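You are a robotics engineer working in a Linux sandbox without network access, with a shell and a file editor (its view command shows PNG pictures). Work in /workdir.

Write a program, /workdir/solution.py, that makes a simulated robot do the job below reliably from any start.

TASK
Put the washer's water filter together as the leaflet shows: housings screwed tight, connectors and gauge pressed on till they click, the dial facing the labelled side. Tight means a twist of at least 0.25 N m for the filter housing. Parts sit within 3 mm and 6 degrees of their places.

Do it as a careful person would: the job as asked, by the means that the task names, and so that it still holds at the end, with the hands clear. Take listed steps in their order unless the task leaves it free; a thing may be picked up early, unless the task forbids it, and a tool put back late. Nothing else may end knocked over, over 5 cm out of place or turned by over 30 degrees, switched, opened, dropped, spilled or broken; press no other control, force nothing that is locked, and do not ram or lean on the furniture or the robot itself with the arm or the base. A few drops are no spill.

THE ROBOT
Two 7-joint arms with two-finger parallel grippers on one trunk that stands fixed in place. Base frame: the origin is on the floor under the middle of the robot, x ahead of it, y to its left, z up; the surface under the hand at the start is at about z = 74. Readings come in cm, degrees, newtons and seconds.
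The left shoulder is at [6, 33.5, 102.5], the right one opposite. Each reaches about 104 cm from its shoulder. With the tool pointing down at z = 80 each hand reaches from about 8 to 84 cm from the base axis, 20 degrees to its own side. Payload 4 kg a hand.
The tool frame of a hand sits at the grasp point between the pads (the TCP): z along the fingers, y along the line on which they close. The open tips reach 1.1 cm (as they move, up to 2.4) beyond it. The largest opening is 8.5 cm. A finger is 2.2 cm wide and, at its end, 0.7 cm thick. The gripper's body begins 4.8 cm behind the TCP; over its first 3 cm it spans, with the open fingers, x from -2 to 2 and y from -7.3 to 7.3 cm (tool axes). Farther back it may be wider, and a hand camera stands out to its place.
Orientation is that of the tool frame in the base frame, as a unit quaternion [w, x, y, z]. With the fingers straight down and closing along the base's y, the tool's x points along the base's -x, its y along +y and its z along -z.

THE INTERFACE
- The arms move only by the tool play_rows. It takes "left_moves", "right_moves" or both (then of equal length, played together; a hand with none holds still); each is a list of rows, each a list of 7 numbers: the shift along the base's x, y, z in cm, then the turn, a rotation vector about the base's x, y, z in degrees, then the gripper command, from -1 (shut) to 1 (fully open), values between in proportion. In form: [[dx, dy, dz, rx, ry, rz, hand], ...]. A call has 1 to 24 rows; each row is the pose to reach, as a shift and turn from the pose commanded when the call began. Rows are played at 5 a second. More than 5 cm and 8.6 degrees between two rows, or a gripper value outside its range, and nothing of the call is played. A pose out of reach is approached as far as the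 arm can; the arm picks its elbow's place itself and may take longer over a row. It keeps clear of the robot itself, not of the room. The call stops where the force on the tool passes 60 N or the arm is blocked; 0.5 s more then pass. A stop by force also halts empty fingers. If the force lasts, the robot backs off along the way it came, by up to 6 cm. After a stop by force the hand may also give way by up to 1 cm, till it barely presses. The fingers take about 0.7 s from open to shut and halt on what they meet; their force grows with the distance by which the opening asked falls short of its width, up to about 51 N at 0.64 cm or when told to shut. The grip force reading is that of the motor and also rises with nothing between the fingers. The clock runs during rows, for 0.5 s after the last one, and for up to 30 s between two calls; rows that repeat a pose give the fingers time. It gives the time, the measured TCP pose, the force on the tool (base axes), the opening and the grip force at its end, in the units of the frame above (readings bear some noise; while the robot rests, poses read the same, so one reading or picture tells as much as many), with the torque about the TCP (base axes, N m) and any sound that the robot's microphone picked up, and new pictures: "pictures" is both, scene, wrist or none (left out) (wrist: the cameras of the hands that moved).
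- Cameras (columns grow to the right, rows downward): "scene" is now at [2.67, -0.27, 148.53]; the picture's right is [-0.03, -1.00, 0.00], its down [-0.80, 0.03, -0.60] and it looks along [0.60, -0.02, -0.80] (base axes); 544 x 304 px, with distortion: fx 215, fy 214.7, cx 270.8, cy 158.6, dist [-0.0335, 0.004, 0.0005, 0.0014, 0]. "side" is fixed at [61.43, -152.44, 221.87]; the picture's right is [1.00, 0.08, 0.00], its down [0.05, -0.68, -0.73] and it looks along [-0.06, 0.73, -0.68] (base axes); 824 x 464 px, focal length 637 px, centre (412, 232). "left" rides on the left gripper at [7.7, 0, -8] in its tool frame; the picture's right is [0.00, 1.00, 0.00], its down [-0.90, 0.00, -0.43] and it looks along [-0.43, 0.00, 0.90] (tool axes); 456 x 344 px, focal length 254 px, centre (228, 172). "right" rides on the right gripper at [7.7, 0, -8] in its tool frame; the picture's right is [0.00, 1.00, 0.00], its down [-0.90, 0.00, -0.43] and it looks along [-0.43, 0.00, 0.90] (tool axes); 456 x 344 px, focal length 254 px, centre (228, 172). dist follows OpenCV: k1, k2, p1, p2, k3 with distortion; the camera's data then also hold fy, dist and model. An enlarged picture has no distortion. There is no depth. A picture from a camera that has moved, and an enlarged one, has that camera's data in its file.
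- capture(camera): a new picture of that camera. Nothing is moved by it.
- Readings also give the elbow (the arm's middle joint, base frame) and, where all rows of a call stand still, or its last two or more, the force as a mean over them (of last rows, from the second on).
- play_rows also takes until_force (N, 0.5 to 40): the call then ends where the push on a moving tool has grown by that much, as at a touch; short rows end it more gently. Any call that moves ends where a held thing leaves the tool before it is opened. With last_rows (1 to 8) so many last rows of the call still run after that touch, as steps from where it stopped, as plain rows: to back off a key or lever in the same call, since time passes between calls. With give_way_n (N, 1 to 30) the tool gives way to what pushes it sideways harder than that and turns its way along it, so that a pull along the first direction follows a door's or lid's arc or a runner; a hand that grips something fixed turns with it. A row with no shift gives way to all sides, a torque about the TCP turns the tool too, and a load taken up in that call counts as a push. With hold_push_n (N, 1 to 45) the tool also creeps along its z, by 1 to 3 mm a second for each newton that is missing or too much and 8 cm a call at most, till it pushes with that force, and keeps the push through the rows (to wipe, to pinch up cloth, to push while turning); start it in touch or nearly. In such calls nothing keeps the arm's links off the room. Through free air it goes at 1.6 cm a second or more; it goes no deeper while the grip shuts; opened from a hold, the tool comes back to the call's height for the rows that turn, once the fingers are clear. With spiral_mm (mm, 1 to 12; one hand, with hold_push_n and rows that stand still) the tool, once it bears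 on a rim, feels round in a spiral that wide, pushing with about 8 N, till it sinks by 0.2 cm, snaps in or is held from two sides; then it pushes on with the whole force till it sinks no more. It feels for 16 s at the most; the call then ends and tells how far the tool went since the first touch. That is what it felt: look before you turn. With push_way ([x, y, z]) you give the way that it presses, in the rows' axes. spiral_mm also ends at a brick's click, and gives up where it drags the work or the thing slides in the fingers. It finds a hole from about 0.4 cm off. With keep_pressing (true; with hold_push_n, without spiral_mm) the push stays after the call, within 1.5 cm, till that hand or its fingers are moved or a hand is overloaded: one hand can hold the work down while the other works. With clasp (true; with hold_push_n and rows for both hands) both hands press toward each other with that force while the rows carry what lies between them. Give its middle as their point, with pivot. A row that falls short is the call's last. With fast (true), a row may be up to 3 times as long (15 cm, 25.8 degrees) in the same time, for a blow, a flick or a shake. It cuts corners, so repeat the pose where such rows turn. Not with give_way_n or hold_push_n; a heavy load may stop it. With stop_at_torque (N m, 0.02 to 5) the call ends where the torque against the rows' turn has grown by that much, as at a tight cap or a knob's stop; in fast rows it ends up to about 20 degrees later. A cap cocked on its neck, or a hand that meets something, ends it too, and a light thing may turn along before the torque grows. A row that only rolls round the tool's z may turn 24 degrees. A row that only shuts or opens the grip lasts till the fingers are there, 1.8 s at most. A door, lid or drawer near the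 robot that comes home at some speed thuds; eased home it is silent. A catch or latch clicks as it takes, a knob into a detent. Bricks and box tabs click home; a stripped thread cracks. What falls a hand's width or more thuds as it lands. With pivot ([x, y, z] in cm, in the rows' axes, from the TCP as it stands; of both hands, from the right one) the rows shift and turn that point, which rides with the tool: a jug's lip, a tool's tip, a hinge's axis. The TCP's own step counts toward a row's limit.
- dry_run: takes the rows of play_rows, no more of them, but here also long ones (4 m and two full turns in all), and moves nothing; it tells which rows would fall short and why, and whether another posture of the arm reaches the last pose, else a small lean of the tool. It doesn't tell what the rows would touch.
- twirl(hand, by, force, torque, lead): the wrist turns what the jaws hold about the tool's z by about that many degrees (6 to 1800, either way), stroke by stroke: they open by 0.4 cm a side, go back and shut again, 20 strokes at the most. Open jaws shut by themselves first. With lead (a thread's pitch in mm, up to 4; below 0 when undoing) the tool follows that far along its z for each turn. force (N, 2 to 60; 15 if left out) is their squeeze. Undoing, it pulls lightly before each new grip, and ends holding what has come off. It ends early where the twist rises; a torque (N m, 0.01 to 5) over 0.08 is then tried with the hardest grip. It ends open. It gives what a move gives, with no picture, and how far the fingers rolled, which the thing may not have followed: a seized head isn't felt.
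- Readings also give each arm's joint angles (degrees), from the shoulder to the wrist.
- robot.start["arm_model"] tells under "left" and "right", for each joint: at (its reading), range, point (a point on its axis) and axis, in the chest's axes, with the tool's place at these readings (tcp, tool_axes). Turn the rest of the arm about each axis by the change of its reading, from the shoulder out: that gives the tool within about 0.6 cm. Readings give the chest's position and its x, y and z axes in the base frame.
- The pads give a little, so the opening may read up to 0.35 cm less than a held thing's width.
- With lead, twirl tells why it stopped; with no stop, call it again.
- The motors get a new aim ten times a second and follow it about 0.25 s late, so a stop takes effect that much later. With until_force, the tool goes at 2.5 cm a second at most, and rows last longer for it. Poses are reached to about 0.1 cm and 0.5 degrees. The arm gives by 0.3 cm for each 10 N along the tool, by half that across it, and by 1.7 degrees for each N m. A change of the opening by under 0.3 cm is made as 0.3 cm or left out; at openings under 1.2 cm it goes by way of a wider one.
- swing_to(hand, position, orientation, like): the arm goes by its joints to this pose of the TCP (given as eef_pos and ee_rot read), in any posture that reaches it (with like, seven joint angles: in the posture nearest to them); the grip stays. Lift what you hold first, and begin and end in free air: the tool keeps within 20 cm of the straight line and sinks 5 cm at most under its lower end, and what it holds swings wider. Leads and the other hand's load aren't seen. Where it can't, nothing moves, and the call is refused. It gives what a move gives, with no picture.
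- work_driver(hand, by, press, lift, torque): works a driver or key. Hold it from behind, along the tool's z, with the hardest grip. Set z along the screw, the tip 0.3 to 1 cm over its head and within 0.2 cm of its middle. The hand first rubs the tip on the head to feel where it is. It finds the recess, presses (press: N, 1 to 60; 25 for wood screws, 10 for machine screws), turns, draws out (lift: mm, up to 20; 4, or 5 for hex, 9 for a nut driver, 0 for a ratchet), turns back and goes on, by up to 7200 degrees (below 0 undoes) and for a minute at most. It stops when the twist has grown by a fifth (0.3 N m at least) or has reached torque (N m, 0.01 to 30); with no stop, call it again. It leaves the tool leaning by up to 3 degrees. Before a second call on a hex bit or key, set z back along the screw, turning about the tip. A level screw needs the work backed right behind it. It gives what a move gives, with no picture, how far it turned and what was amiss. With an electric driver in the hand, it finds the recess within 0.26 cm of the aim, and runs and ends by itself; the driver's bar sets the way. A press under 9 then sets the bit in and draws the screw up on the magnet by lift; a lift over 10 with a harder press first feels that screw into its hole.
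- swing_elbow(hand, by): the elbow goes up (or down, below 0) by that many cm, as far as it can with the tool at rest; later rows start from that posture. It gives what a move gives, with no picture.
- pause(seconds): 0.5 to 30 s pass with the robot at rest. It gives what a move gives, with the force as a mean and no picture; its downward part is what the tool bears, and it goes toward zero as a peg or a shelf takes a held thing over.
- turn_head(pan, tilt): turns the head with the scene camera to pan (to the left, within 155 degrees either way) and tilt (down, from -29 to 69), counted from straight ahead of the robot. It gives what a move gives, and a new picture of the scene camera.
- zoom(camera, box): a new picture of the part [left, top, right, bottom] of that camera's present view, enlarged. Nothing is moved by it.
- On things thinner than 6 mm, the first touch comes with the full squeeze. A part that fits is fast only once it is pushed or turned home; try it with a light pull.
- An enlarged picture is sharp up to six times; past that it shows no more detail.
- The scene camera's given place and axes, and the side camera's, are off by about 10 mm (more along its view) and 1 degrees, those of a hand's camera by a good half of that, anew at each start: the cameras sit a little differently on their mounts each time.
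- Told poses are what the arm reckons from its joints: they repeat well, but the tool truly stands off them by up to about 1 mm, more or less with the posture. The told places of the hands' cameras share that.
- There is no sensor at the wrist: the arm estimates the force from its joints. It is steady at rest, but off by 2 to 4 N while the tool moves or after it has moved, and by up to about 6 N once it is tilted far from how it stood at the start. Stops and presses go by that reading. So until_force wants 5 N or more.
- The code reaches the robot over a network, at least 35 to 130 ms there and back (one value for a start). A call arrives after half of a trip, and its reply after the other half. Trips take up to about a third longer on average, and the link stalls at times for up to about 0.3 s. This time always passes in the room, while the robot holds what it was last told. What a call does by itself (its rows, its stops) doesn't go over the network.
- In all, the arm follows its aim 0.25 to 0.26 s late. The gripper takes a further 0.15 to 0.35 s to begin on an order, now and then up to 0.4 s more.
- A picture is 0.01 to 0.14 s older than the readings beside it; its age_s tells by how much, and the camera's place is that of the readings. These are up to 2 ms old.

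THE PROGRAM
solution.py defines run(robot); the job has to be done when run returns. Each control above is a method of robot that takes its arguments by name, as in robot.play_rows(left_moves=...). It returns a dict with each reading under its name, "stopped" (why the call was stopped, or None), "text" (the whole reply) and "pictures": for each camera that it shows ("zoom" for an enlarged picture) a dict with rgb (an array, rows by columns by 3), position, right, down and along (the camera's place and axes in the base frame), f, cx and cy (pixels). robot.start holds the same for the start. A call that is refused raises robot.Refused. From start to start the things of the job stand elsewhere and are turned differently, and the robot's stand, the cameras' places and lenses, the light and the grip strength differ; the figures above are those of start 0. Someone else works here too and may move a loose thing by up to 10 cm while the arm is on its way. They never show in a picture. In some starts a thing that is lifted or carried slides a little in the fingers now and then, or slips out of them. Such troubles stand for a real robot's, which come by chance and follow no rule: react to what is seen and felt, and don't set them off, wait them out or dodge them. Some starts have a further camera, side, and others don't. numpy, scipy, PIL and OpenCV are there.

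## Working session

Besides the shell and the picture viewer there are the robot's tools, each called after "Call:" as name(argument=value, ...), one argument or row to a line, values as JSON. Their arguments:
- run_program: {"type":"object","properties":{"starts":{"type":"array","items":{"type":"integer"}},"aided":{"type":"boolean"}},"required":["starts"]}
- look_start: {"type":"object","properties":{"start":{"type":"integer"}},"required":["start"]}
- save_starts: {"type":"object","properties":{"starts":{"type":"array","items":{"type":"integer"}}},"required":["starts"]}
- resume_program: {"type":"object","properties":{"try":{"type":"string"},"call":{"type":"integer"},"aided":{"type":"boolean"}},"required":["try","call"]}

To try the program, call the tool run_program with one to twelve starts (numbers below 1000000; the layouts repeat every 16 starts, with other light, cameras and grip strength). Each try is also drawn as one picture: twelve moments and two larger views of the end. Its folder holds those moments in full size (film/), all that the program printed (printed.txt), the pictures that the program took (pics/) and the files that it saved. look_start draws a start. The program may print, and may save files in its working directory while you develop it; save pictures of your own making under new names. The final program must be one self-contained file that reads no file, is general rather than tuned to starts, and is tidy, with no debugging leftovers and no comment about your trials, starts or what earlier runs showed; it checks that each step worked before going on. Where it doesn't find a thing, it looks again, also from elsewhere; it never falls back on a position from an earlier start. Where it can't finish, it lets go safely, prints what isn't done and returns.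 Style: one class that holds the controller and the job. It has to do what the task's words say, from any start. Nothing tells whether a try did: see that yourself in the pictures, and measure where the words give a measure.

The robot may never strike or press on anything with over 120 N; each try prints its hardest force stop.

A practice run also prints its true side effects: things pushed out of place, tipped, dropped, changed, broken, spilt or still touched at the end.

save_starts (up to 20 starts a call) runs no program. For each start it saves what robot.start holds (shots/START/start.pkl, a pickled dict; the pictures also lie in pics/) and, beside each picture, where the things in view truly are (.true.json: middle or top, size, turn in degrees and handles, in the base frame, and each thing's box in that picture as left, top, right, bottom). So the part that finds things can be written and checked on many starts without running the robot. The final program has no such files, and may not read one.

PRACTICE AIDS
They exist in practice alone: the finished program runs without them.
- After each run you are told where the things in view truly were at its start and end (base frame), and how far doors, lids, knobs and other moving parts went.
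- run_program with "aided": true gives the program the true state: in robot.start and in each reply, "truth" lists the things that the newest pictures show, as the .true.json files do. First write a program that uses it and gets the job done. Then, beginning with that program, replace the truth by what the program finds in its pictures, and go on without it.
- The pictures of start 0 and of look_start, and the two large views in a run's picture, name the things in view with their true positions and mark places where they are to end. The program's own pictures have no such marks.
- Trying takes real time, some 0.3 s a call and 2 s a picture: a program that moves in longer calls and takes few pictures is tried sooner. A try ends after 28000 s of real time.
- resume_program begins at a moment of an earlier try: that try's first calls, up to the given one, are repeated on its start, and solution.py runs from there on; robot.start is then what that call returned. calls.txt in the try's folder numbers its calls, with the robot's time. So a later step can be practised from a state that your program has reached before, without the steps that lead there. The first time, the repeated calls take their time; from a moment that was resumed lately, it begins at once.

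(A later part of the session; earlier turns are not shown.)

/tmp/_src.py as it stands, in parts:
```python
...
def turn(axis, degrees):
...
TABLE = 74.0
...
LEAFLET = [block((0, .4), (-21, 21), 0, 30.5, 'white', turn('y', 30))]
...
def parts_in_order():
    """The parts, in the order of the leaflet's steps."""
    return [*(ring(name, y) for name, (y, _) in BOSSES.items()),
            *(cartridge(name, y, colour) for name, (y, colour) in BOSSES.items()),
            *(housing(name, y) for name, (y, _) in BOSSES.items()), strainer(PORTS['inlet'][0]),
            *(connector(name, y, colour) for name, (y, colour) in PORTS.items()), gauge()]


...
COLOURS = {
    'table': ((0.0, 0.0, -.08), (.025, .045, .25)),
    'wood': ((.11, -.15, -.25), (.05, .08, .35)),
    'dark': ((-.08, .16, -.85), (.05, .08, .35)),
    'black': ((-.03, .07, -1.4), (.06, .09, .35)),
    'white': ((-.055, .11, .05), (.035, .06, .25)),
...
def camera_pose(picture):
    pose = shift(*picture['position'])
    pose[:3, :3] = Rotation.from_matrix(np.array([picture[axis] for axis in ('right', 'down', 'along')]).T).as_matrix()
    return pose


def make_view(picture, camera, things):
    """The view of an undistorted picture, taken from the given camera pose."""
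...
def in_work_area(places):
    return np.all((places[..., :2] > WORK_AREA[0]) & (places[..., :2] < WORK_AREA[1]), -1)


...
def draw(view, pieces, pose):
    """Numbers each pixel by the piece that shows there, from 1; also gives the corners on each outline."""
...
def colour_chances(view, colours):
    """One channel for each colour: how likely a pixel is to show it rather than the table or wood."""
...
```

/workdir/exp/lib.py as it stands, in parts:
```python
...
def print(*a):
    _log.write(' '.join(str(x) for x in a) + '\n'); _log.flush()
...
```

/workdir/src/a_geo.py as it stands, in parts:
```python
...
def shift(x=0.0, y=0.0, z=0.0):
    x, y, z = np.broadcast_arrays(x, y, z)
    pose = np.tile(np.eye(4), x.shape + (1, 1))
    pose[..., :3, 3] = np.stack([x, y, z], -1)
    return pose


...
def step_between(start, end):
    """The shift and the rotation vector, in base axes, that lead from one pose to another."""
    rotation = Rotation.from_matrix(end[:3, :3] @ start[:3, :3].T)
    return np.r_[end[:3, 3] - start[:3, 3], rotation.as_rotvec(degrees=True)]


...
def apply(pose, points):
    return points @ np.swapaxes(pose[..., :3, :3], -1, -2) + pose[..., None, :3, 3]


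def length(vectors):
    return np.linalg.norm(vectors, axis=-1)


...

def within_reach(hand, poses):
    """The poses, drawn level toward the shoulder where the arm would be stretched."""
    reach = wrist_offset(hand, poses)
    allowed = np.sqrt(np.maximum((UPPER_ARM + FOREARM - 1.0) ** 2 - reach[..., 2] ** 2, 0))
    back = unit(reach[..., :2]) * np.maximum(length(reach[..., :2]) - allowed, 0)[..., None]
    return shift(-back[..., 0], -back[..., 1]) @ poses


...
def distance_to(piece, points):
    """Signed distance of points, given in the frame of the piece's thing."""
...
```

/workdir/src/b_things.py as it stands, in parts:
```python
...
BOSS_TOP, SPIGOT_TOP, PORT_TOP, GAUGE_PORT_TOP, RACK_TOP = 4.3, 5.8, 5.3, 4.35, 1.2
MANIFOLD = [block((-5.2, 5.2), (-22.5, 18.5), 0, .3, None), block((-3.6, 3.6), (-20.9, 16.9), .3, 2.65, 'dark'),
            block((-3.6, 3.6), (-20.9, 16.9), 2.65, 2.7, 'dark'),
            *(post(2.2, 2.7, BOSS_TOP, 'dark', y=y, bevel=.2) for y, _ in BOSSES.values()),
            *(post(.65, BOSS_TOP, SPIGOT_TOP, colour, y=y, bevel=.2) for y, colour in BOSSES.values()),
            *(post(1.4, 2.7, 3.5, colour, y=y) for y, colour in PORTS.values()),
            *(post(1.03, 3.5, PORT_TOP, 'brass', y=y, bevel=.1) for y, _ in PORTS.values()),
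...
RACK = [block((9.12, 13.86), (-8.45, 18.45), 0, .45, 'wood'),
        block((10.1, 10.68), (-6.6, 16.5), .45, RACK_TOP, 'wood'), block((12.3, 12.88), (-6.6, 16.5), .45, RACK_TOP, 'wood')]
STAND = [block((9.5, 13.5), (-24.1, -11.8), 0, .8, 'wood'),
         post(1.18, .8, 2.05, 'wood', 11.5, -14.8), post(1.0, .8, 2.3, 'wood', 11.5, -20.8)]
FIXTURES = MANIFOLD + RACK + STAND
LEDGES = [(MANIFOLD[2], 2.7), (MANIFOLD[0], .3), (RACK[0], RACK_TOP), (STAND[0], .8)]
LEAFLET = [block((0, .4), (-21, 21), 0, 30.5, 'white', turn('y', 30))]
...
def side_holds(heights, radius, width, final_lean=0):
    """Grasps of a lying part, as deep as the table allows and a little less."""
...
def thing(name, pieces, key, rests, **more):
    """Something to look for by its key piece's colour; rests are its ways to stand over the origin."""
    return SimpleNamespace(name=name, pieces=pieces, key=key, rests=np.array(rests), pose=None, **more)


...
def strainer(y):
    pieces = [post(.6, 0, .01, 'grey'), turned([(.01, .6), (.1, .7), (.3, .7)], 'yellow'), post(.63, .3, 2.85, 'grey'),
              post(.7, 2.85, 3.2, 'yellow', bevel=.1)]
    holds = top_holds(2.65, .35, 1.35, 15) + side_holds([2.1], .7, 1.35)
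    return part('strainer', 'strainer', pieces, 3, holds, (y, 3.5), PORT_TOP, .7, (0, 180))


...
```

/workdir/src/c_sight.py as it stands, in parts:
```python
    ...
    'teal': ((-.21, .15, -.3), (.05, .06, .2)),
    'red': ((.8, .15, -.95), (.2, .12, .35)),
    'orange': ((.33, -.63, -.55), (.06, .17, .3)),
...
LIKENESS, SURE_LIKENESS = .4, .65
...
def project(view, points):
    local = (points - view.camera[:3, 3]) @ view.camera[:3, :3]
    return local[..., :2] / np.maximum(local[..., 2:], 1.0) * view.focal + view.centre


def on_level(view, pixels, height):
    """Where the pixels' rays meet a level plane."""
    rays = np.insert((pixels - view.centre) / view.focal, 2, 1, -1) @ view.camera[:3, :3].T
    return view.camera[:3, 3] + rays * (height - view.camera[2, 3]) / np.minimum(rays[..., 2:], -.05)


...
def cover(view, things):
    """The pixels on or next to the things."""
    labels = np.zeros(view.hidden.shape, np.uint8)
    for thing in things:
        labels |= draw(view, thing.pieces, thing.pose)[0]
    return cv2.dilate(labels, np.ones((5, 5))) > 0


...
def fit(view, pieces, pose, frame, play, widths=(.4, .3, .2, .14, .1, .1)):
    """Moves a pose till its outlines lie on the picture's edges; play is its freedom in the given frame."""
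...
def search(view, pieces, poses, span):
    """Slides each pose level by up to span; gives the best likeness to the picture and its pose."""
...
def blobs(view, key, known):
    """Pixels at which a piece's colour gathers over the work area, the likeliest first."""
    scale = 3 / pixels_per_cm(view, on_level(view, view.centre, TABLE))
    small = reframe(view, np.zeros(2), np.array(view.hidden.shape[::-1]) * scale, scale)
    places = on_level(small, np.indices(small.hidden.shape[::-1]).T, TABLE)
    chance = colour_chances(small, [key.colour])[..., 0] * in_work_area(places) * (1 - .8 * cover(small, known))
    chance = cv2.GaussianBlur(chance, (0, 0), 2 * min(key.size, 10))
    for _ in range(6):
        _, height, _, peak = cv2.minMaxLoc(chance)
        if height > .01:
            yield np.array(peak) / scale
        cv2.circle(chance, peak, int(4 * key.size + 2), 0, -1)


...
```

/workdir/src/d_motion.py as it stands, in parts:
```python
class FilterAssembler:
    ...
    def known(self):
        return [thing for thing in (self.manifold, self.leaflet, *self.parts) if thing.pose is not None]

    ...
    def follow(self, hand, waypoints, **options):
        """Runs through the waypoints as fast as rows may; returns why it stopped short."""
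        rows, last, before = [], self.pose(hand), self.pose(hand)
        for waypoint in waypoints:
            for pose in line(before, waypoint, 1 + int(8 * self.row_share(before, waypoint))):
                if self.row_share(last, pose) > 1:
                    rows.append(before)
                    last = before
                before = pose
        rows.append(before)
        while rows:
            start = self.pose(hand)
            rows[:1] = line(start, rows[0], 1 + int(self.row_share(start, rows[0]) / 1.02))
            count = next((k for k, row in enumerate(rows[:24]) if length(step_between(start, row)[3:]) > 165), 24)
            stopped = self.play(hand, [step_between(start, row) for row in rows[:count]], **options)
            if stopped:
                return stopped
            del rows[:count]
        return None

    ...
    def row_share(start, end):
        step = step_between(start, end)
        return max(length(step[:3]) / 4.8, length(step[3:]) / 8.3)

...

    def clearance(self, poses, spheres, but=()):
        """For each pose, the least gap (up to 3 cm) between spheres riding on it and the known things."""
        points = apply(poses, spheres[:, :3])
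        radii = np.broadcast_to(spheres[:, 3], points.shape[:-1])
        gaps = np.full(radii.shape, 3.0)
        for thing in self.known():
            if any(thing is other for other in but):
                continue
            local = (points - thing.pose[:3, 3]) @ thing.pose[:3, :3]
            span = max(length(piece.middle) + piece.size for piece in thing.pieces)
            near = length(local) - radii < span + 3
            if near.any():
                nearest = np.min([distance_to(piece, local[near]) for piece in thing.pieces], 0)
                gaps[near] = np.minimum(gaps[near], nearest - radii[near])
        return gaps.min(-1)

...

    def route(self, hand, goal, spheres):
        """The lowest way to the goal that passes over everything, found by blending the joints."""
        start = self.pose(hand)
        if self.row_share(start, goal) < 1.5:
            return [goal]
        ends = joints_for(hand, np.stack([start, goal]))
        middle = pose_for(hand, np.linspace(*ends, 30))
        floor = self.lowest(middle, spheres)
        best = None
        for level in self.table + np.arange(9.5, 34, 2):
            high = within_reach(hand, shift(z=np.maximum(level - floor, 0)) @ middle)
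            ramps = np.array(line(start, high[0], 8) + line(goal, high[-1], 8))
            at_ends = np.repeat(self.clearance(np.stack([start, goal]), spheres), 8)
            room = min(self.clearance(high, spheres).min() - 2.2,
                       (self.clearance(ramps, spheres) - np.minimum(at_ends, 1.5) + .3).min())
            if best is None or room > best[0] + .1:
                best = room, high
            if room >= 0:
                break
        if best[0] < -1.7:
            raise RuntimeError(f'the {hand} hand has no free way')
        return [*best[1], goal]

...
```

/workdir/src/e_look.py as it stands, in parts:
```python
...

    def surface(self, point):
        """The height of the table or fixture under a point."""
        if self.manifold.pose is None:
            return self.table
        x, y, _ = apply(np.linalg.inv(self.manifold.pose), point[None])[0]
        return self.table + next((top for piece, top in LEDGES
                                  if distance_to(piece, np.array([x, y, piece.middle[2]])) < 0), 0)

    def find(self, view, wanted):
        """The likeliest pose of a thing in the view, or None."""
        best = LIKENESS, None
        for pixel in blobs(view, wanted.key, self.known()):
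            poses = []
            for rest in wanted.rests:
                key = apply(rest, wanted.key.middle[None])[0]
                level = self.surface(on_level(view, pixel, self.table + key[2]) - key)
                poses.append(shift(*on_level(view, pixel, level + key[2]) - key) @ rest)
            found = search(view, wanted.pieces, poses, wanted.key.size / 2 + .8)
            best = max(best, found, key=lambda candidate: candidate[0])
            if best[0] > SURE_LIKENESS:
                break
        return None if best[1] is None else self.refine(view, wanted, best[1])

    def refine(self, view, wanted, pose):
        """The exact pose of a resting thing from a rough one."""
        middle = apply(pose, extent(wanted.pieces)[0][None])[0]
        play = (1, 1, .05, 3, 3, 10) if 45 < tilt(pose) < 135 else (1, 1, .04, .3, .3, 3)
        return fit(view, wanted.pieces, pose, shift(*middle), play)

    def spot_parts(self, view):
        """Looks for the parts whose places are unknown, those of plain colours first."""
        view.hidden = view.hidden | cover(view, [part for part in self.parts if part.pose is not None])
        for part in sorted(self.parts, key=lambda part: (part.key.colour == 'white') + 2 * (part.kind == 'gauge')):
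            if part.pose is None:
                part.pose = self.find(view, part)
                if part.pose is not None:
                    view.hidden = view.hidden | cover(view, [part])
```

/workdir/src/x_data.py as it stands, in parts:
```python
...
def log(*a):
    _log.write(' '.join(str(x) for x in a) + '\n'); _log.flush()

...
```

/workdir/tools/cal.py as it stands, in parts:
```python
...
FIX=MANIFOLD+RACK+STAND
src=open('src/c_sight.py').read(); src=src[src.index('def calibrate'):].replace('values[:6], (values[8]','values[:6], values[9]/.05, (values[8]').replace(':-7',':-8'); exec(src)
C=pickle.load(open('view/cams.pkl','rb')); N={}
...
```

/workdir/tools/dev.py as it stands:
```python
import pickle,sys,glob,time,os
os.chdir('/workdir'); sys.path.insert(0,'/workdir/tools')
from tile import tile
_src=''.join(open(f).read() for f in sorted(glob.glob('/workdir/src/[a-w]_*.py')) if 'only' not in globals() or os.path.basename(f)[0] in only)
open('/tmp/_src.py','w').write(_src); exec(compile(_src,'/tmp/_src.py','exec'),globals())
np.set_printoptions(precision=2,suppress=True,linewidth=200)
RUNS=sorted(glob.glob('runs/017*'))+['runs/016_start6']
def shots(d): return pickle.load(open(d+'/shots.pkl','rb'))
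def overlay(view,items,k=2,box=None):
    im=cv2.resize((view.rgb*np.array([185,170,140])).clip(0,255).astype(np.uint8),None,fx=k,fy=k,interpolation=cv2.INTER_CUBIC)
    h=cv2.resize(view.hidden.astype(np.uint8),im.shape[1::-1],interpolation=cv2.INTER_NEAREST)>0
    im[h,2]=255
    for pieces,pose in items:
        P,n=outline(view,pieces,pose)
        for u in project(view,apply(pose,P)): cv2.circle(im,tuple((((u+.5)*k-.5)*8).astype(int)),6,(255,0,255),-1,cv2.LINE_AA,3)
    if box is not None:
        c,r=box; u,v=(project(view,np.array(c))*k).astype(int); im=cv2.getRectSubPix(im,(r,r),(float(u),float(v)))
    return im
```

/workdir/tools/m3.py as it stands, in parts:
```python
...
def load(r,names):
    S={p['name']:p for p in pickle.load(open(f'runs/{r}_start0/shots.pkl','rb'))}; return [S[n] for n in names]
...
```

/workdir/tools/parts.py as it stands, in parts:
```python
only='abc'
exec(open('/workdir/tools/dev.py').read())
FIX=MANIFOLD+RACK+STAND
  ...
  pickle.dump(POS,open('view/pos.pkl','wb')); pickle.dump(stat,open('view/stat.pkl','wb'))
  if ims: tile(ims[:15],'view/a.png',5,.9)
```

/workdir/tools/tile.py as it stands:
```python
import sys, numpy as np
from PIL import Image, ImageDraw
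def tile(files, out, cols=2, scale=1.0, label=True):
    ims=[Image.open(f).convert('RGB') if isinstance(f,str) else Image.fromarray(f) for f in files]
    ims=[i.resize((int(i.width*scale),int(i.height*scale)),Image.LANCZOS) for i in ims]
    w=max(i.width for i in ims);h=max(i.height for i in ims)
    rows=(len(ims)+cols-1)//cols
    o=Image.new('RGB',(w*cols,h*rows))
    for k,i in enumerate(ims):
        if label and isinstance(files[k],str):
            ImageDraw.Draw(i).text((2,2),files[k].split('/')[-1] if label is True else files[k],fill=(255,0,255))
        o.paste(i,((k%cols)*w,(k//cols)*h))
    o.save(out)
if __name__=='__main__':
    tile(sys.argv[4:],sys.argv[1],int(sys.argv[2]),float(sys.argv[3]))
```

```bash
cd /workdir; python - <<'E'
s=open('src/c_sight.py').read()
s=s.replace("'red': ((.8, .15, -.95), (.2, .12, .35))","'red': ((.74, .03, -.85), (.12, .08, .3))")
s=s.replace("chance = cv2.GaussianBlur(chance, (0, 0), 2 * min(key.size, 10))","chance = cv2.GaussianBlur(chance, (0, 0), 2.6 * min(key.size, 8))")
open('src/c_sight.py','w').write(s)
s=open('src/e_look.py').read()
s=s[:s.index("    def surface(self")]+'''    def find(self, view, wanted):
        """The likeliest pose of a thing in the view, or None."""
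        best = LIKENESS, None
        for pixel in blobs(view, wanted.key, self.known()):
            keys = apply(wanted.rests, wanted.key.middle[None])[:, 0]
            poses = shift(*(on_level(view, pixel, self.table + keys[:, 2:]) - keys).T) @ wanted.rests
            best = max(best, self.match(view, wanted, poses, wanted.key.size / 2 + 1), key=lambda found: found[0])
            if best[0] > SURE_LIKENESS:
                break
        return best[1]

    def match(self, view, wanted, poses, span):
        """The likeness and the exact pose of a thing that rests near one of the poses."""
        likeness, pose = search(view, wanted.pieces, poses, span)
        if likeness < LIKENESS * .75:
            return likeness, None
        middle = apply(pose, wanted.middle[None])[0]
        lifts = self.table + LEDGES - apply(pose, wanted.points)[:, 2].min()
        poses = shift(*(on_level(view, project(view, middle), middle[2] + lifts[:, None]) - middle).T) @ pose
        gaps = clearance(poses, wanted.points, [self.manifold] if self.manifold.pose is not None else [])
        level = np.argmax(gaps > -.17)
        pose, frame = poses[level], shift(*apply(poses[level], wanted.middle[None])[0])
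        flat = fit(view, wanted.pieces, pose, frame, (1, 1, .02, .2, .2, 10))
        best = search(view, wanted.pieces, [flat], 0)[0], flat
        if gaps[level] < .8:
            askew = fit(view, wanted.pieces, flat, frame, (1, 1, .4, 15, 15, 15))
            likeness = search(view, wanted.pieces, [askew], 0)[0]
            if likeness > best[0] + .03:
                best = likeness, askew
        return best

    def spot_parts(self, view):
        """Looks for the parts whose places are unknown, those of plain colours first."""
        view.hidden = view.hidden | cover(view, [part for part in self.parts if part.pose is not None])
        for part in sorted(self.parts, key=lambda part: (part.key.colour == 'white') + 2 * (part.kind == 'gauge')):
            if part.pose is None:
                part.pose = self.find(view, part)
                if part.pose is not None:
                    view.hidden = view.hidden | cover(view, [part])
'''
open('src/e_look.py','w').write(s)
s=open('src/d_motion.py').read()
old=s[s.index("    def clearance(self"):s.index("    def route(self")]
s=s.replace(old,'')
s=s.replace("self.lowest(","lowest(").replace("self.clearance(np.stack([start, goal]), spheres)","clearance(np.stack([start, goal]), spheres, things)").replace("self.clearance(high, spheres)","clearance(high, spheres, things)").replace("self.clearance(ramps, spheres)","clearance(ramps, spheres, things)")
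s=s.replace("        start = self.pose(hand)\n        if self.row_share(start, goal) < 1.5:","        start, things = self.pose(hand), self.known()\n        if self.row_share(start, goal) < 1.5:")
open('src/d_motion.py','w').write(s)
s=open('src/a_geo.py').read()
s+='''

def clearance(poses, spheres, things):
    """For each pose, the least gap (up to 3 cm) between the things and spheres or points that ride on it."""
    points = apply(poses, spheres[:, :3])
    radii = np.broadcast_to(spheres[:, 3:].sum(1), points.shape[:-1])
    gaps = np.full(radii.shape, 3.0)
    for thing in things:
        local = (points - thing.pose[:3, 3]) @ thing.pose[:3, :3]
        near = length(np.maximum(np.abs(local - thing.middle) - thing.half_sides, 0)) - radii < 3
        if near.any():
            nearest = np.min([distance_to(piece, local[near]) for piece in thing.pieces], 0)
            gaps[near] = np.minimum(gaps[near], nearest - radii[near])
    return gaps.min(-1)


def lowest(poses, spheres):
    return (apply(poses, spheres[:, :3])[..., 2] - spheres[:, 3:].sum(1)).min(-1)
'''
s=s.replace('''def within_reach(hand, poses):''','''def within_reach(hand, poses, margin=1.0):''').replace("FOREARM - 1.0) ** 2","FOREARM - margin) ** 2")
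open('src/a_geo.py','w').write(s)
s=open('src/b_things.py').read()
s=s.replace("LEDGES = [(MANIFOLD[2], 2.7), (MANIFOLD[0], .3), (RACK[0], RACK_TOP), (STAND[0], .8)]","LEDGES = np.array([0, RACK_TOP, 2.7, BOSS_TOP])")
s=s.replace('''    return SimpleNamespace(name=name, pieces=pieces, key=key, rests=np.array(rests), pose=None, **more)''','''    points = np.vstack([piece.corners for piece in pieces])
    return SimpleNamespace(name=name, pieces=pieces, key=key, rests=np.array(rests), pose=None, points=points,
                           middle=(points.min(0) + points.max(0)) / 2, half_sides=np.ptp(points, axis=0) / 2, **more)''')
s=s.replace("side_holds([2.1], .7, 1.35)","side_holds([1.4, 1.9], .7, 1.35)")
open('src/b_things.py','w').write(s)
E
cat > /tmp/h.py <<'E'
only='abcde'
exec(open('/workdir/tools/dev.py').read())
out=[]
V=pickle.load(open('view/heads.pkl','rb'))
class D(FilterAssembler):
    def match(self,view,wanted,poses,span):
        r=super().match(view,wanted,poses,span); self.scores.setdefault(wanted.name,[]).append(round(float(r[0]),2)); return r
F={}
for d in RUNS:
    v,M,truth,err=V[d]
    A=D(SimpleNamespace(start={})); A.scores={}
    t1=time.time()
    A.leaflet.pose=A.find(v,A.leaflet); t2=time.time()
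    A.manifold.pose=M
    A.spot_parts(v); t3=time.time()
    print(d,'times',round(t2-t1,1),round(t3-t2,1),'leaflet',None if A.leaflet.pose is None else step_between(np.eye(4),A.leaflet.pose))
    res=[]
    for p in A.parts:
        if p.pose is None: res.append(p.name+' MISSING'); continue
        c=apply(p.pose,p.middle[None])[0]
        word={'ring':'ring','housing':'housing'}.get(p.kind,p.name)
        cand=[t for t in truth if word in t['name']]
        if not cand: res.append(p.name+' notruth'); continue
        t=min(cand,key=lambda t:length(c-t['centre']))
        e=c-t['centre']
        if length(e)>.4: res.append(f'{p.name} {e}')
    print('   ',res); print('   ',list(A.scores.values()))
    F[d]=[t.pose for t in (A.manifold,A.leaflet,*A.parts)]
    v.hidden[:]=False
    out.append(overlay(v,[(t.pieces,t.pose) for t in A.known()[1:]],1))
pickle.dump(F,open('view/found.pkl','wb'))
tile(out[:6],'view/a.png',2,.6);tile(out[6:],'view/b.png',2,.6)
E
time python /tmp/h.py
```

```text
runs/017_start16 times 1.1 2.3 leaflet [78.14 -4.26 74.2   0.03  0.    8.84]
    ['sediment cartridge MISSING']
    [[0.56, 0.28, 0.27, 0.19, 0.24, 0.27], [1.07], [1.07], [1.07], [1.05], [0.93], [0.94], [0.93], [0.96], [0.61, 0.4, 0.38, 0.61, 0.61, 0.61], [1.06], [1.05], [0.21, 0.12, 0.12, 0.19, 0.17, 0.1], [0.79]]
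runs/017_start17 times 1.1 3.9 leaflet None
    ['sediment cartridge [42.35 30.66 -2.11]']
    [[0.37, 0.27, 0.16, 0.1, 0.19, 0.14], [1.06], [1.06], [1.07], [0.41, 1.03], [0.96], [0.41, 0.35, 0.42, 0.44, 0.97], [0.41, 0.35, 0.42, 0.44, 0.94], [0.41, 0.35, 0.42, 0.44, 0.38, 0.98], [0.58, 0.3, 0.26, 0.25, 0.3, 0.57], [1.07], [1.04], [0.37, 0.33, 0.36, 0.46, 0.56, 0.51], [0.74]]
runs/017_start18 times 1.0 3.4 leaflet None
    ['sediment cartridge [10.1  25.93 -2.11]', 'strainer MISSING', 'gauge MISSING']
    [[0.32, 0.18, 0.26, 0.13, 0.21, 0.08], [1.04], [1.05], [1.05], [0.33, 0.33, 0.34, 1.03], [0.95], [0.93], [0.5, 0.92], [0.5, 0.37, 0.96], [0.19, 0.29, 0.32, 0.34, 0.28, 0.27], [1.05], [1.04], [0.53, 0.42, 0.5, 0.46, 0.57, 0.46], [0.15, 0.16, 0.14, 0.27, 0.16, 0.13]]
runs/017_start19 times 1.1 3.1 leaflet None
    ['sediment cartridge [14.77 22.49 -2.11]']
    [[0.37, 0.26, 0.14, 0.06, 0.2, 0.08], [1.06], [1.07], [1.06], [1.01], [0.88], [0.39, 0.32, 0.39, 0.91], [0.39, 0.32, 0.39, 0.93], [0.39, 0.32, 0.39, 0.5, 0.41, 0.93], [0.65], [1.04], [1.04], [0.42, 0.47, 0.45, 0.5, 0.52, 0.48], [0.79]]
runs/017_start20 times 1.1 4.1 leaflet None
    ['sediment cartridge [26.11 24.6  -2.11]', 'strainer MISSING', 'gauge [-0.57  0.03  0.64]']
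    [[0.37, 0.26, 0.26, 0.23, 0.37, 0.39], [1.06], [1.04], [1.07], [0.39, 1.04], [0.94], [0.43, 0.39, 0.91], [0.43, 0.39, 0.36, 0.93], [0.43, 0.39, 0.36, 0.45, 0.42, 0.92], [0.29, 0.3, 0.3, 0.29, 0.39, 0.31], [0.98], [1.04], [0.38, 0.45, 0.35, 0.5, 0.49, 0.56], [0.31, 0.47, 0.38, 0.4, 0.43, 0.41]]
runs/017_start23 times 1.0 2.8 leaflet None
    ['sediment cartridge [35.83 20.09 -2.11]']
    [[0.38, 0.25, 0.18, 0.13, 0.25, 0.15], [1.04], [1.05], [1.08], [1.03], [0.97], [0.97], [0.96], [0.39, 0.5, 0.4, 0.98], [0.58, 0.26, 0.57, 0.42, 0.57, 0.3], [1.08], [1.04], [0.42, 0.49, 0.47, 0.54, 0.49, 0.37], [0.8]]
runs/017_start24 times 1.1 3.3 leaflet [ 2.76 29.6  74.2  -0.   -0.   -0.05]
    ['sediment cartridge [11.98  6.62 -2.11]']
    [[0.45, 0.47, 0.13, 0.42, 0.23, 0.27], [1.06], [1.05], [1.06], [0.85], [0.91], [0.96], [0.93], [0.99], [0.63, 0.28, 0.64, 0.64, 0.64, 0.64], [0.52, 0.45, 0.27, 0.39, 0.28, 0.36], [1.04], [0.5, 0.48, 0.61, 0.46, 0.35, 0.4], [0.54, 0.43, 0.34, 0.37, 0.37, 0.41]]
runs/017_start25 times 1.1 3.3 leaflet [  2.88 -36.11  74.2   -0.    -0.    -0.06]
    ['sediment cartridge [ 5.49  8.66 -2.11]']
    [[0.39, 0.5, 0.18, 0.2, 0.39, 0.15], [1.05], [1.05], [1.05], [0.36, 0.35, 0.44, 1.04], [0.99], [0.88], [0.97], [0.52, 0.37, 0.36, 0.42, 0.96], [0.38, 0.59, 0.38, 0.38, 0.36, 0.36], [1.07], [1.05], [0.49, 0.45, 0.47, 0.43, 0.56, 0.41], [0.81]]
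runs/017_start26 times 1.1 3.1 leaflet [ 2.93 31.38 74.2  -0.   -0.   -0.07]
    ['sediment cartridge [11.89  2.26 -2.11]']
    [[0.36, 0.24, 0.36, 0.17, 0.42, 0.19], [1.04], [1.05], [1.06], [0.94], [0.96], [0.92], [0.99], [0.41, 0.5, 0.92], [0.63, 0.24, 0.63, 0.64, 0.25, 0.24], [1.08], [1.03], [0.43, 0.49, 0.43, 0.56, 0.5, 0.25], [0.54, 0.32, 0.37, 0.45, 0.43, 0.29]]
runs/017_start28 times 1.0 4.6 leaflet None
    ['sediment cartridge [43.56 11.04 -2.11]']
    [[0.38, 0.27, 0.19, 0.15, 0.28, 0.11], [1.07], [1.05], [1.06], [1.02], [0.96], [0.41, 0.38, 0.42, 0.35, 0.49, 0.93], [0.41, 0.38, 0.35, 0.49, 0.94], [0.41, 0.38, 0.35, 0.49, 0.41, 0.97], [0.59, 0.2, 0.59, 0.59, 0.59, 0.59], [1.06], [1.05], [0.47, 0.49, 0.38, 0.48, 0.49, 0.33], [0.55, 0.4, 0.34, 0.35, 0.38, 0.38]]
runs/017_start29 times 1.1 3.5 leaflet [ 3.   31.46 74.2   0.   -0.   -0.02]
    ['sediment cartridge [44.06 -0.95 -2.11]']
    [[0.38, 0.19, 0.29, 0.21, 0.46, 0.42], [1.04], [1.04], [1.05], [1.05], [0.82], [0.94], [0.39, 0.94], [0.39, 0.57, 0.38, 0.94], [0.62, 0.23, 0.62, 0.62, 0.25, 0.62], [1.04], [1.03], [0.43, 0.49, 0.51, 0.57, 0.43, 0.31], [0.47, 0.46, 0.44, 0.36, 0.4, 0.42]]
runs/017_start31 times 1.1 2.7 leaflet [  2.82 -30.19  74.2    0.    -0.    -0.05]
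    ['sediment cartridge [-23.52  59.36  -2.11]', 'carbon cartridge [-34.97  99.55  -2.11]']
    [[0.34, 0.15, 0.44, 0.37, 0.19, 0.11], [1.05], [1.04], [1.03], [0.36, 0.36, 0.44, 0.25, 0.24, 0.43], [0.97], [0.92], [0.95], [0.39, 0.95], [0.71], [1.05], [1.03], [0.41, 0.47, 0.46, 0.51, 0.52, 0.53], [0.76]]
runs/016_start6 times 1.0 3.5 leaflet None
    ['sediment cartridge [15.33 62.26 -2.11]']
    [[0.37, 0.2, 0.15, 0.27, 0.15, 0.14], [1.07], [1.07], [1.08], [1.05], [0.97], [0.38, 0.53, 0.95], [0.38, 0.53, 0.39, 0.94], [0.38, 0.53, 0.39, 0.42, 0.96], [0.6, 0.34, 0.33, 0.6, 0.6, 0.6], [1.06], [1.07], [0.4, 0.47, 0.5, 0.46, 0.52, 0.28], [0.76]]
real	1m2.076s
user	1m0.002s
sys	0m0.729s
```

```bash
cd /workdir; cat > /tmp/h3.py <<'E'
only='abcde'
exec(open('/workdir/tools/dev.py').read())
V=pickle.load(open('view/heads.pkl','rb')); F=pickle.load(open('view/found.pkl','rb'))
P=parts_in_order(); st={}; out=[]
LL={'16':(86.5,-1.4,-79),'20':(89.4,11.6,-93),'29':(95.8,2.1,-92),'25':(95.9,.9,-97),'19':(91.2,1.9,-85)}
for d in RUNS:
    v,M,truth,err=V[d]; items=[]
    for t in truth:
        if 'sediment' in t['name']: items.append((P[3],shift(*t['centre'][:2],74)))
        if 'strainer' in t['name'] and t['tilt']==0: items.append((P[9],shift(*t['centre'][:2],74)))
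        if 'strainer' in t['name']: out.append(overlay(v,[],4,(t['centre'],200)))
        if 'sediment' in t['name']: out.append(overlay(v,[],2,(t['centre'],200)))
        if 'gauge' in t['name']: out.append(overlay(v,[],2,(t['centre'],200)))
    items+=[(P[k],F[d][k+2]) for k in (6,7,8,12) if F[d][k+2] is not None]
    if d[-2:] in LL:
        L=LL[d[-2:]]; items.append((SimpleNamespace(name='leaflet',pieces=LEAFLET),shift(*L[:2],74)@turn('z',L[2]+90)@shift(-9.65)))
    for p,pose in items:
        lab=draw(v,p.pieces,pose)[0]
        for k,pc in enumerate(p.pieces):
            m=(cv2.erode(np.uint8(lab==k+1),np.ones((3,3)))>0)&~v.hidden
            if m.sum()<3: continue
            c=np.log((v.rgb[m]+.06)/1.06); st.setdefault((p.name[:8],k,pc.colour),[]).append(np.c_[c[:,0]-c[:,1],c[:,2]-c[:,1],c[:,1]])
for k,l in st.items():
    a=np.vstack(l); print(k,len(l),np.median(a,0),(np.percentile(a,84,0)-np.percentile(a,16,0))/2,COLOURS[k[2]])
tile(out,'view/a.png',8,1)
E
python /tmp/h3.py
```

```text
('sediment', 0, 'grey') 13 [-0.04  0.1  -0.48] [0.01 0.03 0.14] ((-0.075, 0.16, -0.15), (0.04, 0.06, 0.35))
('sediment', 1, 'white') 13 [-0.06  0.12  0.01] [0.01 0.02 0.13] ((-0.055, 0.11, 0.05), (0.035, 0.06, 0.25))
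('sediment', 2, 'grey') 13 [-0.09  0.19 -0.09] [0.01 0.02 0.13] ((-0.075, 0.16, -0.15), (0.04, 0.06, 0.35))
('strainer', 2, 'grey') 10 [ 0.01 -0.01 -0.31] [0.01 0.03 0.05] ((-0.075, 0.16, -0.15), (0.04, 0.06, 0.35))
('strainer', 3, 'yellow') 10 [ 0.04 -0.65  0.08] [0.01 0.12 0.04] ((0.04, -0.54, 0.05), (0.04, 0.16, 0.22))
('housing ', 0, 'white') 39 [-0.07  0.14  0.18] [0.01 0.02 0.17] ((-0.055, 0.11, 0.05), (0.035, 0.06, 0.25))
('housing ', 1, 'teal') 39 [-0.2   0.17 -0.3 ] [0.05 0.05 0.09] ((-0.21, 0.15, -0.3), (0.05, 0.06, 0.2))
('gauge', 0, 'brass') 12 [ 0.16 -0.6  -0.54] [0.06 0.2  0.29] ((0.15, -0.57, -0.5), (0.06, 0.2, 0.45))
('gauge', 1, 'brass') 12 [ 0.15 -0.54 -0.56] [0.06 0.19 0.36] ((0.15, -0.57, -0.5), (0.06, 0.2, 0.45))
('gauge', 2, 'grey') 12 [-0.04  0.09 -0.26] [0.03 0.06 0.1 ] ((-0.075, 0.16, -0.15), (0.04, 0.06, 0.35))
('leaflet', 0, 'white') 5 [-0.07  0.15  0.25] [0.01 0.02 0.23] ((-0.055, 0.11, 0.05), (0.035, 0.06, 0.25))
```

View /workdir/view/a.png

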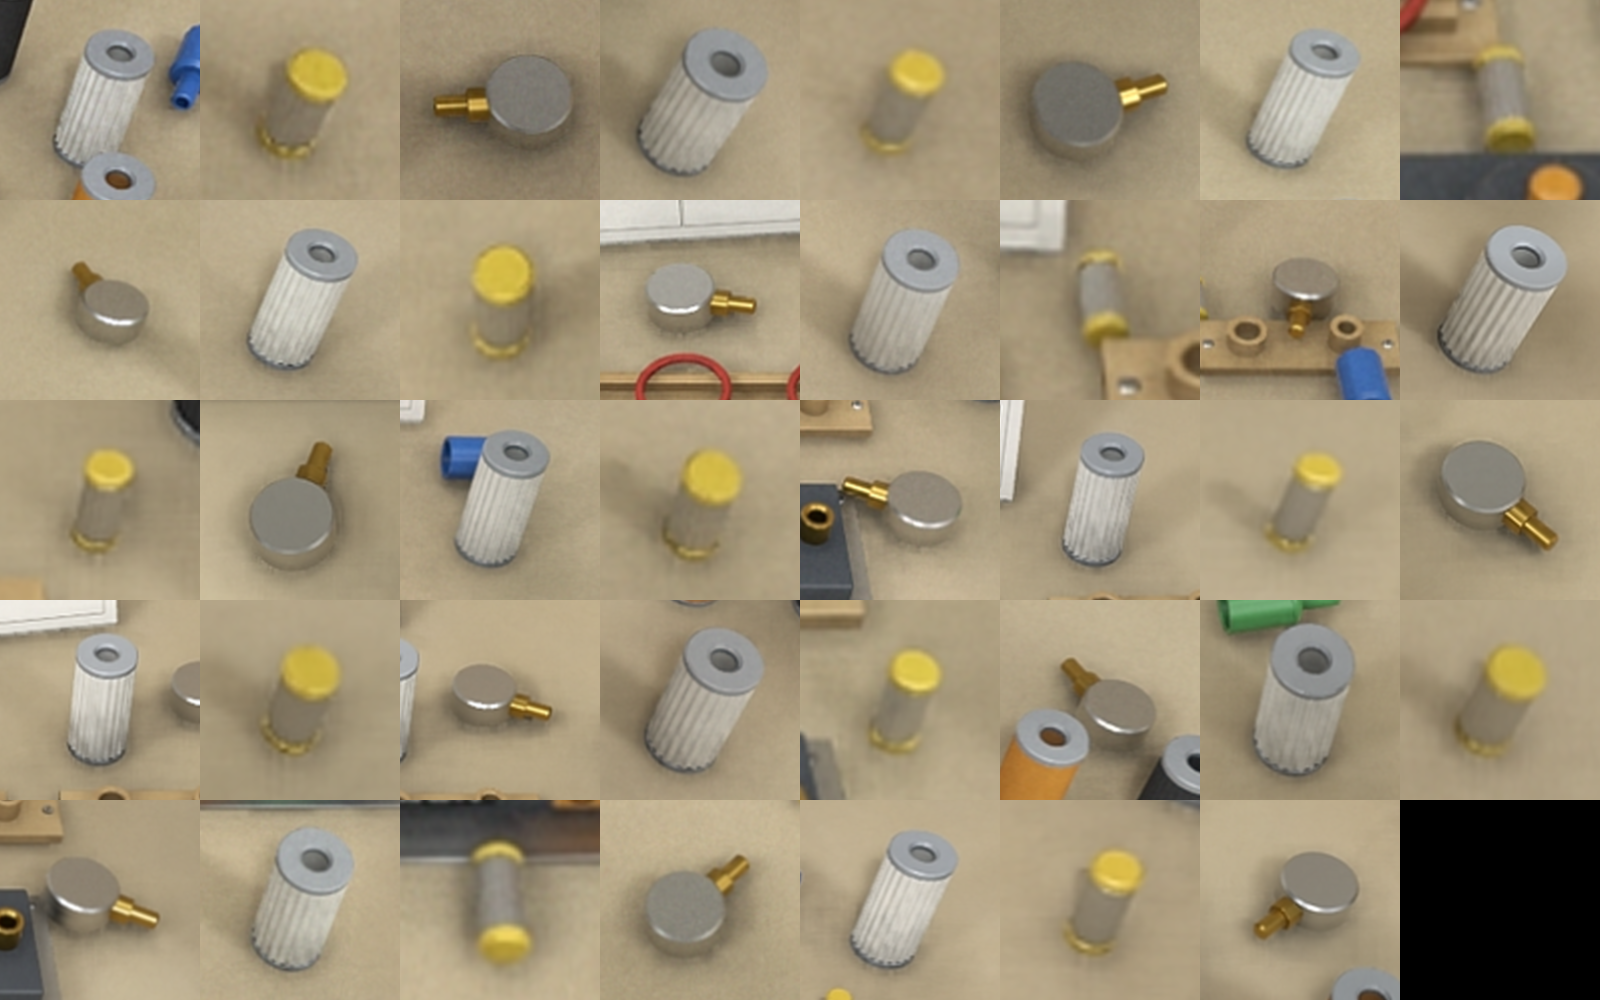

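```bash
cd /workdir; sed -i "s/post(.63, .3, 2.85, 'grey')/post(.63, .3, 2.85, None)/" src/b_things.py; cat > /tmp/h.py <<'E'
only='abcde'
exec(open('/workdir/tools/dev.py').read())
out=[]
V=pickle.load(open('view/heads.pkl','rb'))
class D(FilterAssembler):
    def match(self,view,wanted,poses,span):
        r=super().match(view,wanted,poses,span); self.scores.setdefault(wanted.name[:3]+wanted.name[-9:-6],[]).append(round(float(r[0]),2)); return r
F={}
for d in RUNS:
    v,M,truth,err=V[d]; s=shots(d)[7]
    A=D(SimpleNamespace(start={})); A.scores={}
    if len(sys.argv)>1: A.parts[-1].pieces[2].colour=None
    t1=time.time()
    A.manifold.pose=M
    A.leaflet.pose=A.find(make_view(s,camera_pose(s)@err,A.known()),A.leaflet); t2=time.time()
    A.spot_parts(v); t3=time.time()
    print(d,'times',round(t2-t1,1),round(t3-t2,1),'leaflet',None if A.leaflet.pose is None else step_between(np.eye(4),A.leaflet.pose))
    res=[]
    for p in A.parts:
        if p.pose is None: res.append(p.name+' MISSING'); continue
        c=apply(p.pose,p.middle[None])[0]
        word={'ring':'ring','housing':'housing'}.get(p.kind,p.name)
        cand=[t for t in truth if word in t['name']]
        if not cand: res.append(p.name+' notruth'); continue
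        t=min(cand,key=lambda t:length(c-t['centre']))
        e=c-t['centre']
        if length(e)>.4: res.append(f'{p.name} {e}')
    print('   ',res); print('   ',{k:x for k,x in A.scores.items() if len(x)>1 or x[0]<.85})
    F[d]=[t.pose for t in (A.manifold,A.leaflet,*A.parts)]
    v.hidden[:]=False
    out.append(overlay(v,[(t.pieces,t.pose) for t in A.known()[1:]],1))
pickle.dump(F,open('view/found.pkl','wb'))
tile(out[:6],'view/a.png',2,.6);tile(out[6:],'view/b.png',2,.6)
E
time python /tmp/h.py 1
```

```text
runs/017_start16 times 0.6 1.8 leaflet [75.04 -0.85 74.19 -0.07 -0.04  8.46]
    ['sediment cartridge MISSING']
    {'leal': [0.42, 0.12, 0.06], 'sedcar': [0.21, 0.12, 0.12, 0.19, 0.17, 0.1], 'gau': [0.83]}
runs/017_start17 times 0.6 3.4 leaflet None
    ['sediment cartridge [42.35 30.66 -2.11]']
    {'leal': [0.32, 0.14, 0.25], 'carcar': [0.41, 1.03], 'houent': [0.41, 0.35, 0.42, 0.44, 0.97], 'houbon': [0.41, 0.35, 0.42, 0.44, 0.94], 'housin': [0.41, 0.35, 0.42, 0.44, 0.38, 0.98], 'strst': [0.8], 'sedcar': [0.37, 0.33, 0.36, 0.46, 0.56, 0.51], 'gau': [0.74]}
runs/017_start18 times 0.5 3.3 leaflet None
    ['sediment cartridge [10.1  25.93 -2.11]', 'strainer MISSING', 'gauge MISSING']
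    {'leal': [0.32, 0.23, 0.15], 'carcar': [0.33, 0.33, 0.34, 1.03], 'houbon': [0.5, 0.92], 'housin': [0.5, 0.37, 0.96], 'strst': [0.23, 0.28, 0.3, 0.29, 0.24, 0.26], 'sedcar': [0.53, 0.42, 0.5, 0.46, 0.57, 0.46], 'gau': [0.25, 0.26, 0.18, 0.24, 0.22, 0.21]}
runs/017_start19 times 0.8 3.1 leaflet None
    ['sediment cartridge [14.77 22.49 -2.11]']
    {'leal': [0.34, 0.29, -0.01, 0.34], 'houent': [0.39, 0.32, 0.39, 0.91], 'houbon': [0.39, 0.32, 0.39, 0.93], 'housin': [0.39, 0.32, 0.39, 0.5, 0.41, 0.93], 'sedcar': [0.42, 0.47, 0.45, 0.5, 0.52, 0.48], 'gau': [0.82]}
runs/017_start20 times 0.7 2.3 leaflet [78.79 13.63 74.19 -0.14 -0.03 -2.77]
    ['gauge [-0.49  0.02  0.57]']
    {'leal': [0.53, 0.03, 0.01, 0.29], 'strst': [0.36, 0.6, 0.29, 0.43, 0.27, 0.28], 'sedcar': [0.28, 0.27, 0.99], 'gau': [0.54, 0.77]}
runs/017_start23 times 0.5 2.3 leaflet None
    ['sediment cartridge [35.83 20.09 -2.11]']
    {'leal': [0.32, 0.28, 0.23], 'housin': [0.39, 0.5, 0.4, 0.98], 'strst': [0.81], 'sedcar': [0.42, 0.49, 0.47, 0.54, 0.49, 0.37]}
runs/017_start24 times 0.6 2.3 leaflet None
    ['sediment cartridge [11.98  6.62 -2.11]']
    {'leal': [0.35, 0.27, 0.1], 'inlcon': [0.52, 0.45, 0.27, 0.39, 0.28, 0.36], 'sedcar': [0.5, 0.48, 0.61, 0.46, 0.54, 0.35], 'gau': [0.73]}
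runs/017_start25 times 0.7 2.8 leaflet None
    ['sediment cartridge [ 5.49  8.66 -2.11]']
    {'leal': [0.33, 0.09, 0.18, 0.28], 'carcar': [0.36, 0.35, 0.44, 1.04], 'housin': [0.52, 0.37, 0.36, 0.42, 0.96], 'strst': [0.28, 0.81], 'sedcar': [0.49, 0.45, 0.47, 0.43, 0.56, 0.5], 'gau': [0.84]}
runs/017_start26 times 0.7 2.0 leaflet [89.39 -8.41 74.2  -0.04 -0.01  8.34]
    ['sediment cartridge [-55.5  -33.42  -2.11]']
    {'leal': [0.33, 0.27, 0.28, 0.41], 'sedcar': [0.46, 0.25, 0.49, 0.56, 0.5, 0.51], 'gau': [0.79]}
runs/017_start28 times 0.7 2.2 leaflet [ 81.52 -16.22  74.18  -0.1   -0.06  -1.51]
    ['sediment cartridge [38.22 49.36 -2.11]']
    {'leal': [0.35, 0.29, 0.29, 0.44], 'houbon': [0.41, 0.94], 'housin': [0.41, 0.97], 'strst': [0.84], 'sedcar': [0.38, 0.48, 0.48, 0.34, 0.44, 0.2], 'gau': [0.81]}
runs/017_start29 times 0.5 2.8 leaflet None
    ['sediment cartridge [44.06 -0.95 -2.11]']
    {'leal': [0.28, 0.24, 0.27], 'rescar': [0.82], 'houbon': [0.39, 0.94], 'housin': [0.39, 0.57, 0.38, 0.94], 'sedcar': [0.43, 0.49, 0.51, 0.57, 0.43, 0.31], 'gau': [0.64, 0.56, 0.51, 0.47, 0.49, 0.45]}
runs/017_start31 times 0.5 2.7 leaflet None
    ['sediment cartridge [44.28 -1.2  -2.11]', 'carbon cartridge [-34.97  99.55  -2.11]']
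    {'leal': [0.29, 0.16, 0.27], 'carcar': [0.36, 0.36, 0.44, 0.25, 0.24, 0.43], 'housin': [0.39, 0.95], 'strst': [0.79], 'sedcar': [0.41, 0.47, 0.46, 0.51, 0.52, 0.47], 'gau': [0.81]}
runs/016_start6 times 0.7 3.0 leaflet None
    ['sediment cartridge [15.33 62.26 -2.11]']
    {'leal': [0.36, 0.18, 0.29, 0.29], 'houent': [0.38, 0.53, 0.95], 'houbon': [0.38, 0.53, 0.39, 0.94], 'housin': [0.38, 0.53, 0.39, 0.42, 0.96], 'sedcar': [0.4, 0.47, 0.5, 0.46, 0.52, 0.28]}
real	0m45.923s
user	0m44.810s
sys	0m0.530s
```

```bash
cd /workdir; cat > /tmp/h3.py <<'E'
only='abcde'
exec(open('/workdir/tools/dev.py').read())
V=pickle.load(open('view/heads.pkl','rb'))
out=[]
for d in (RUNS[0],RUNS[2],RUNS[11]):
    v=V[d][0]
    c=colour_chances(v,['white','yellow','black'])
    places=on_level(v,np.indices(v.hidden.shape[::-1]).T,TABLE)
    out.append(overlay(v,[],1)); out.append(np.uint8(c*255*(.4+.6*in_work_area(places))[...,None]))
tile(out,'view/a.png',2,.5)
E
python /tmp/h3.py
```

```text
(no output)
```

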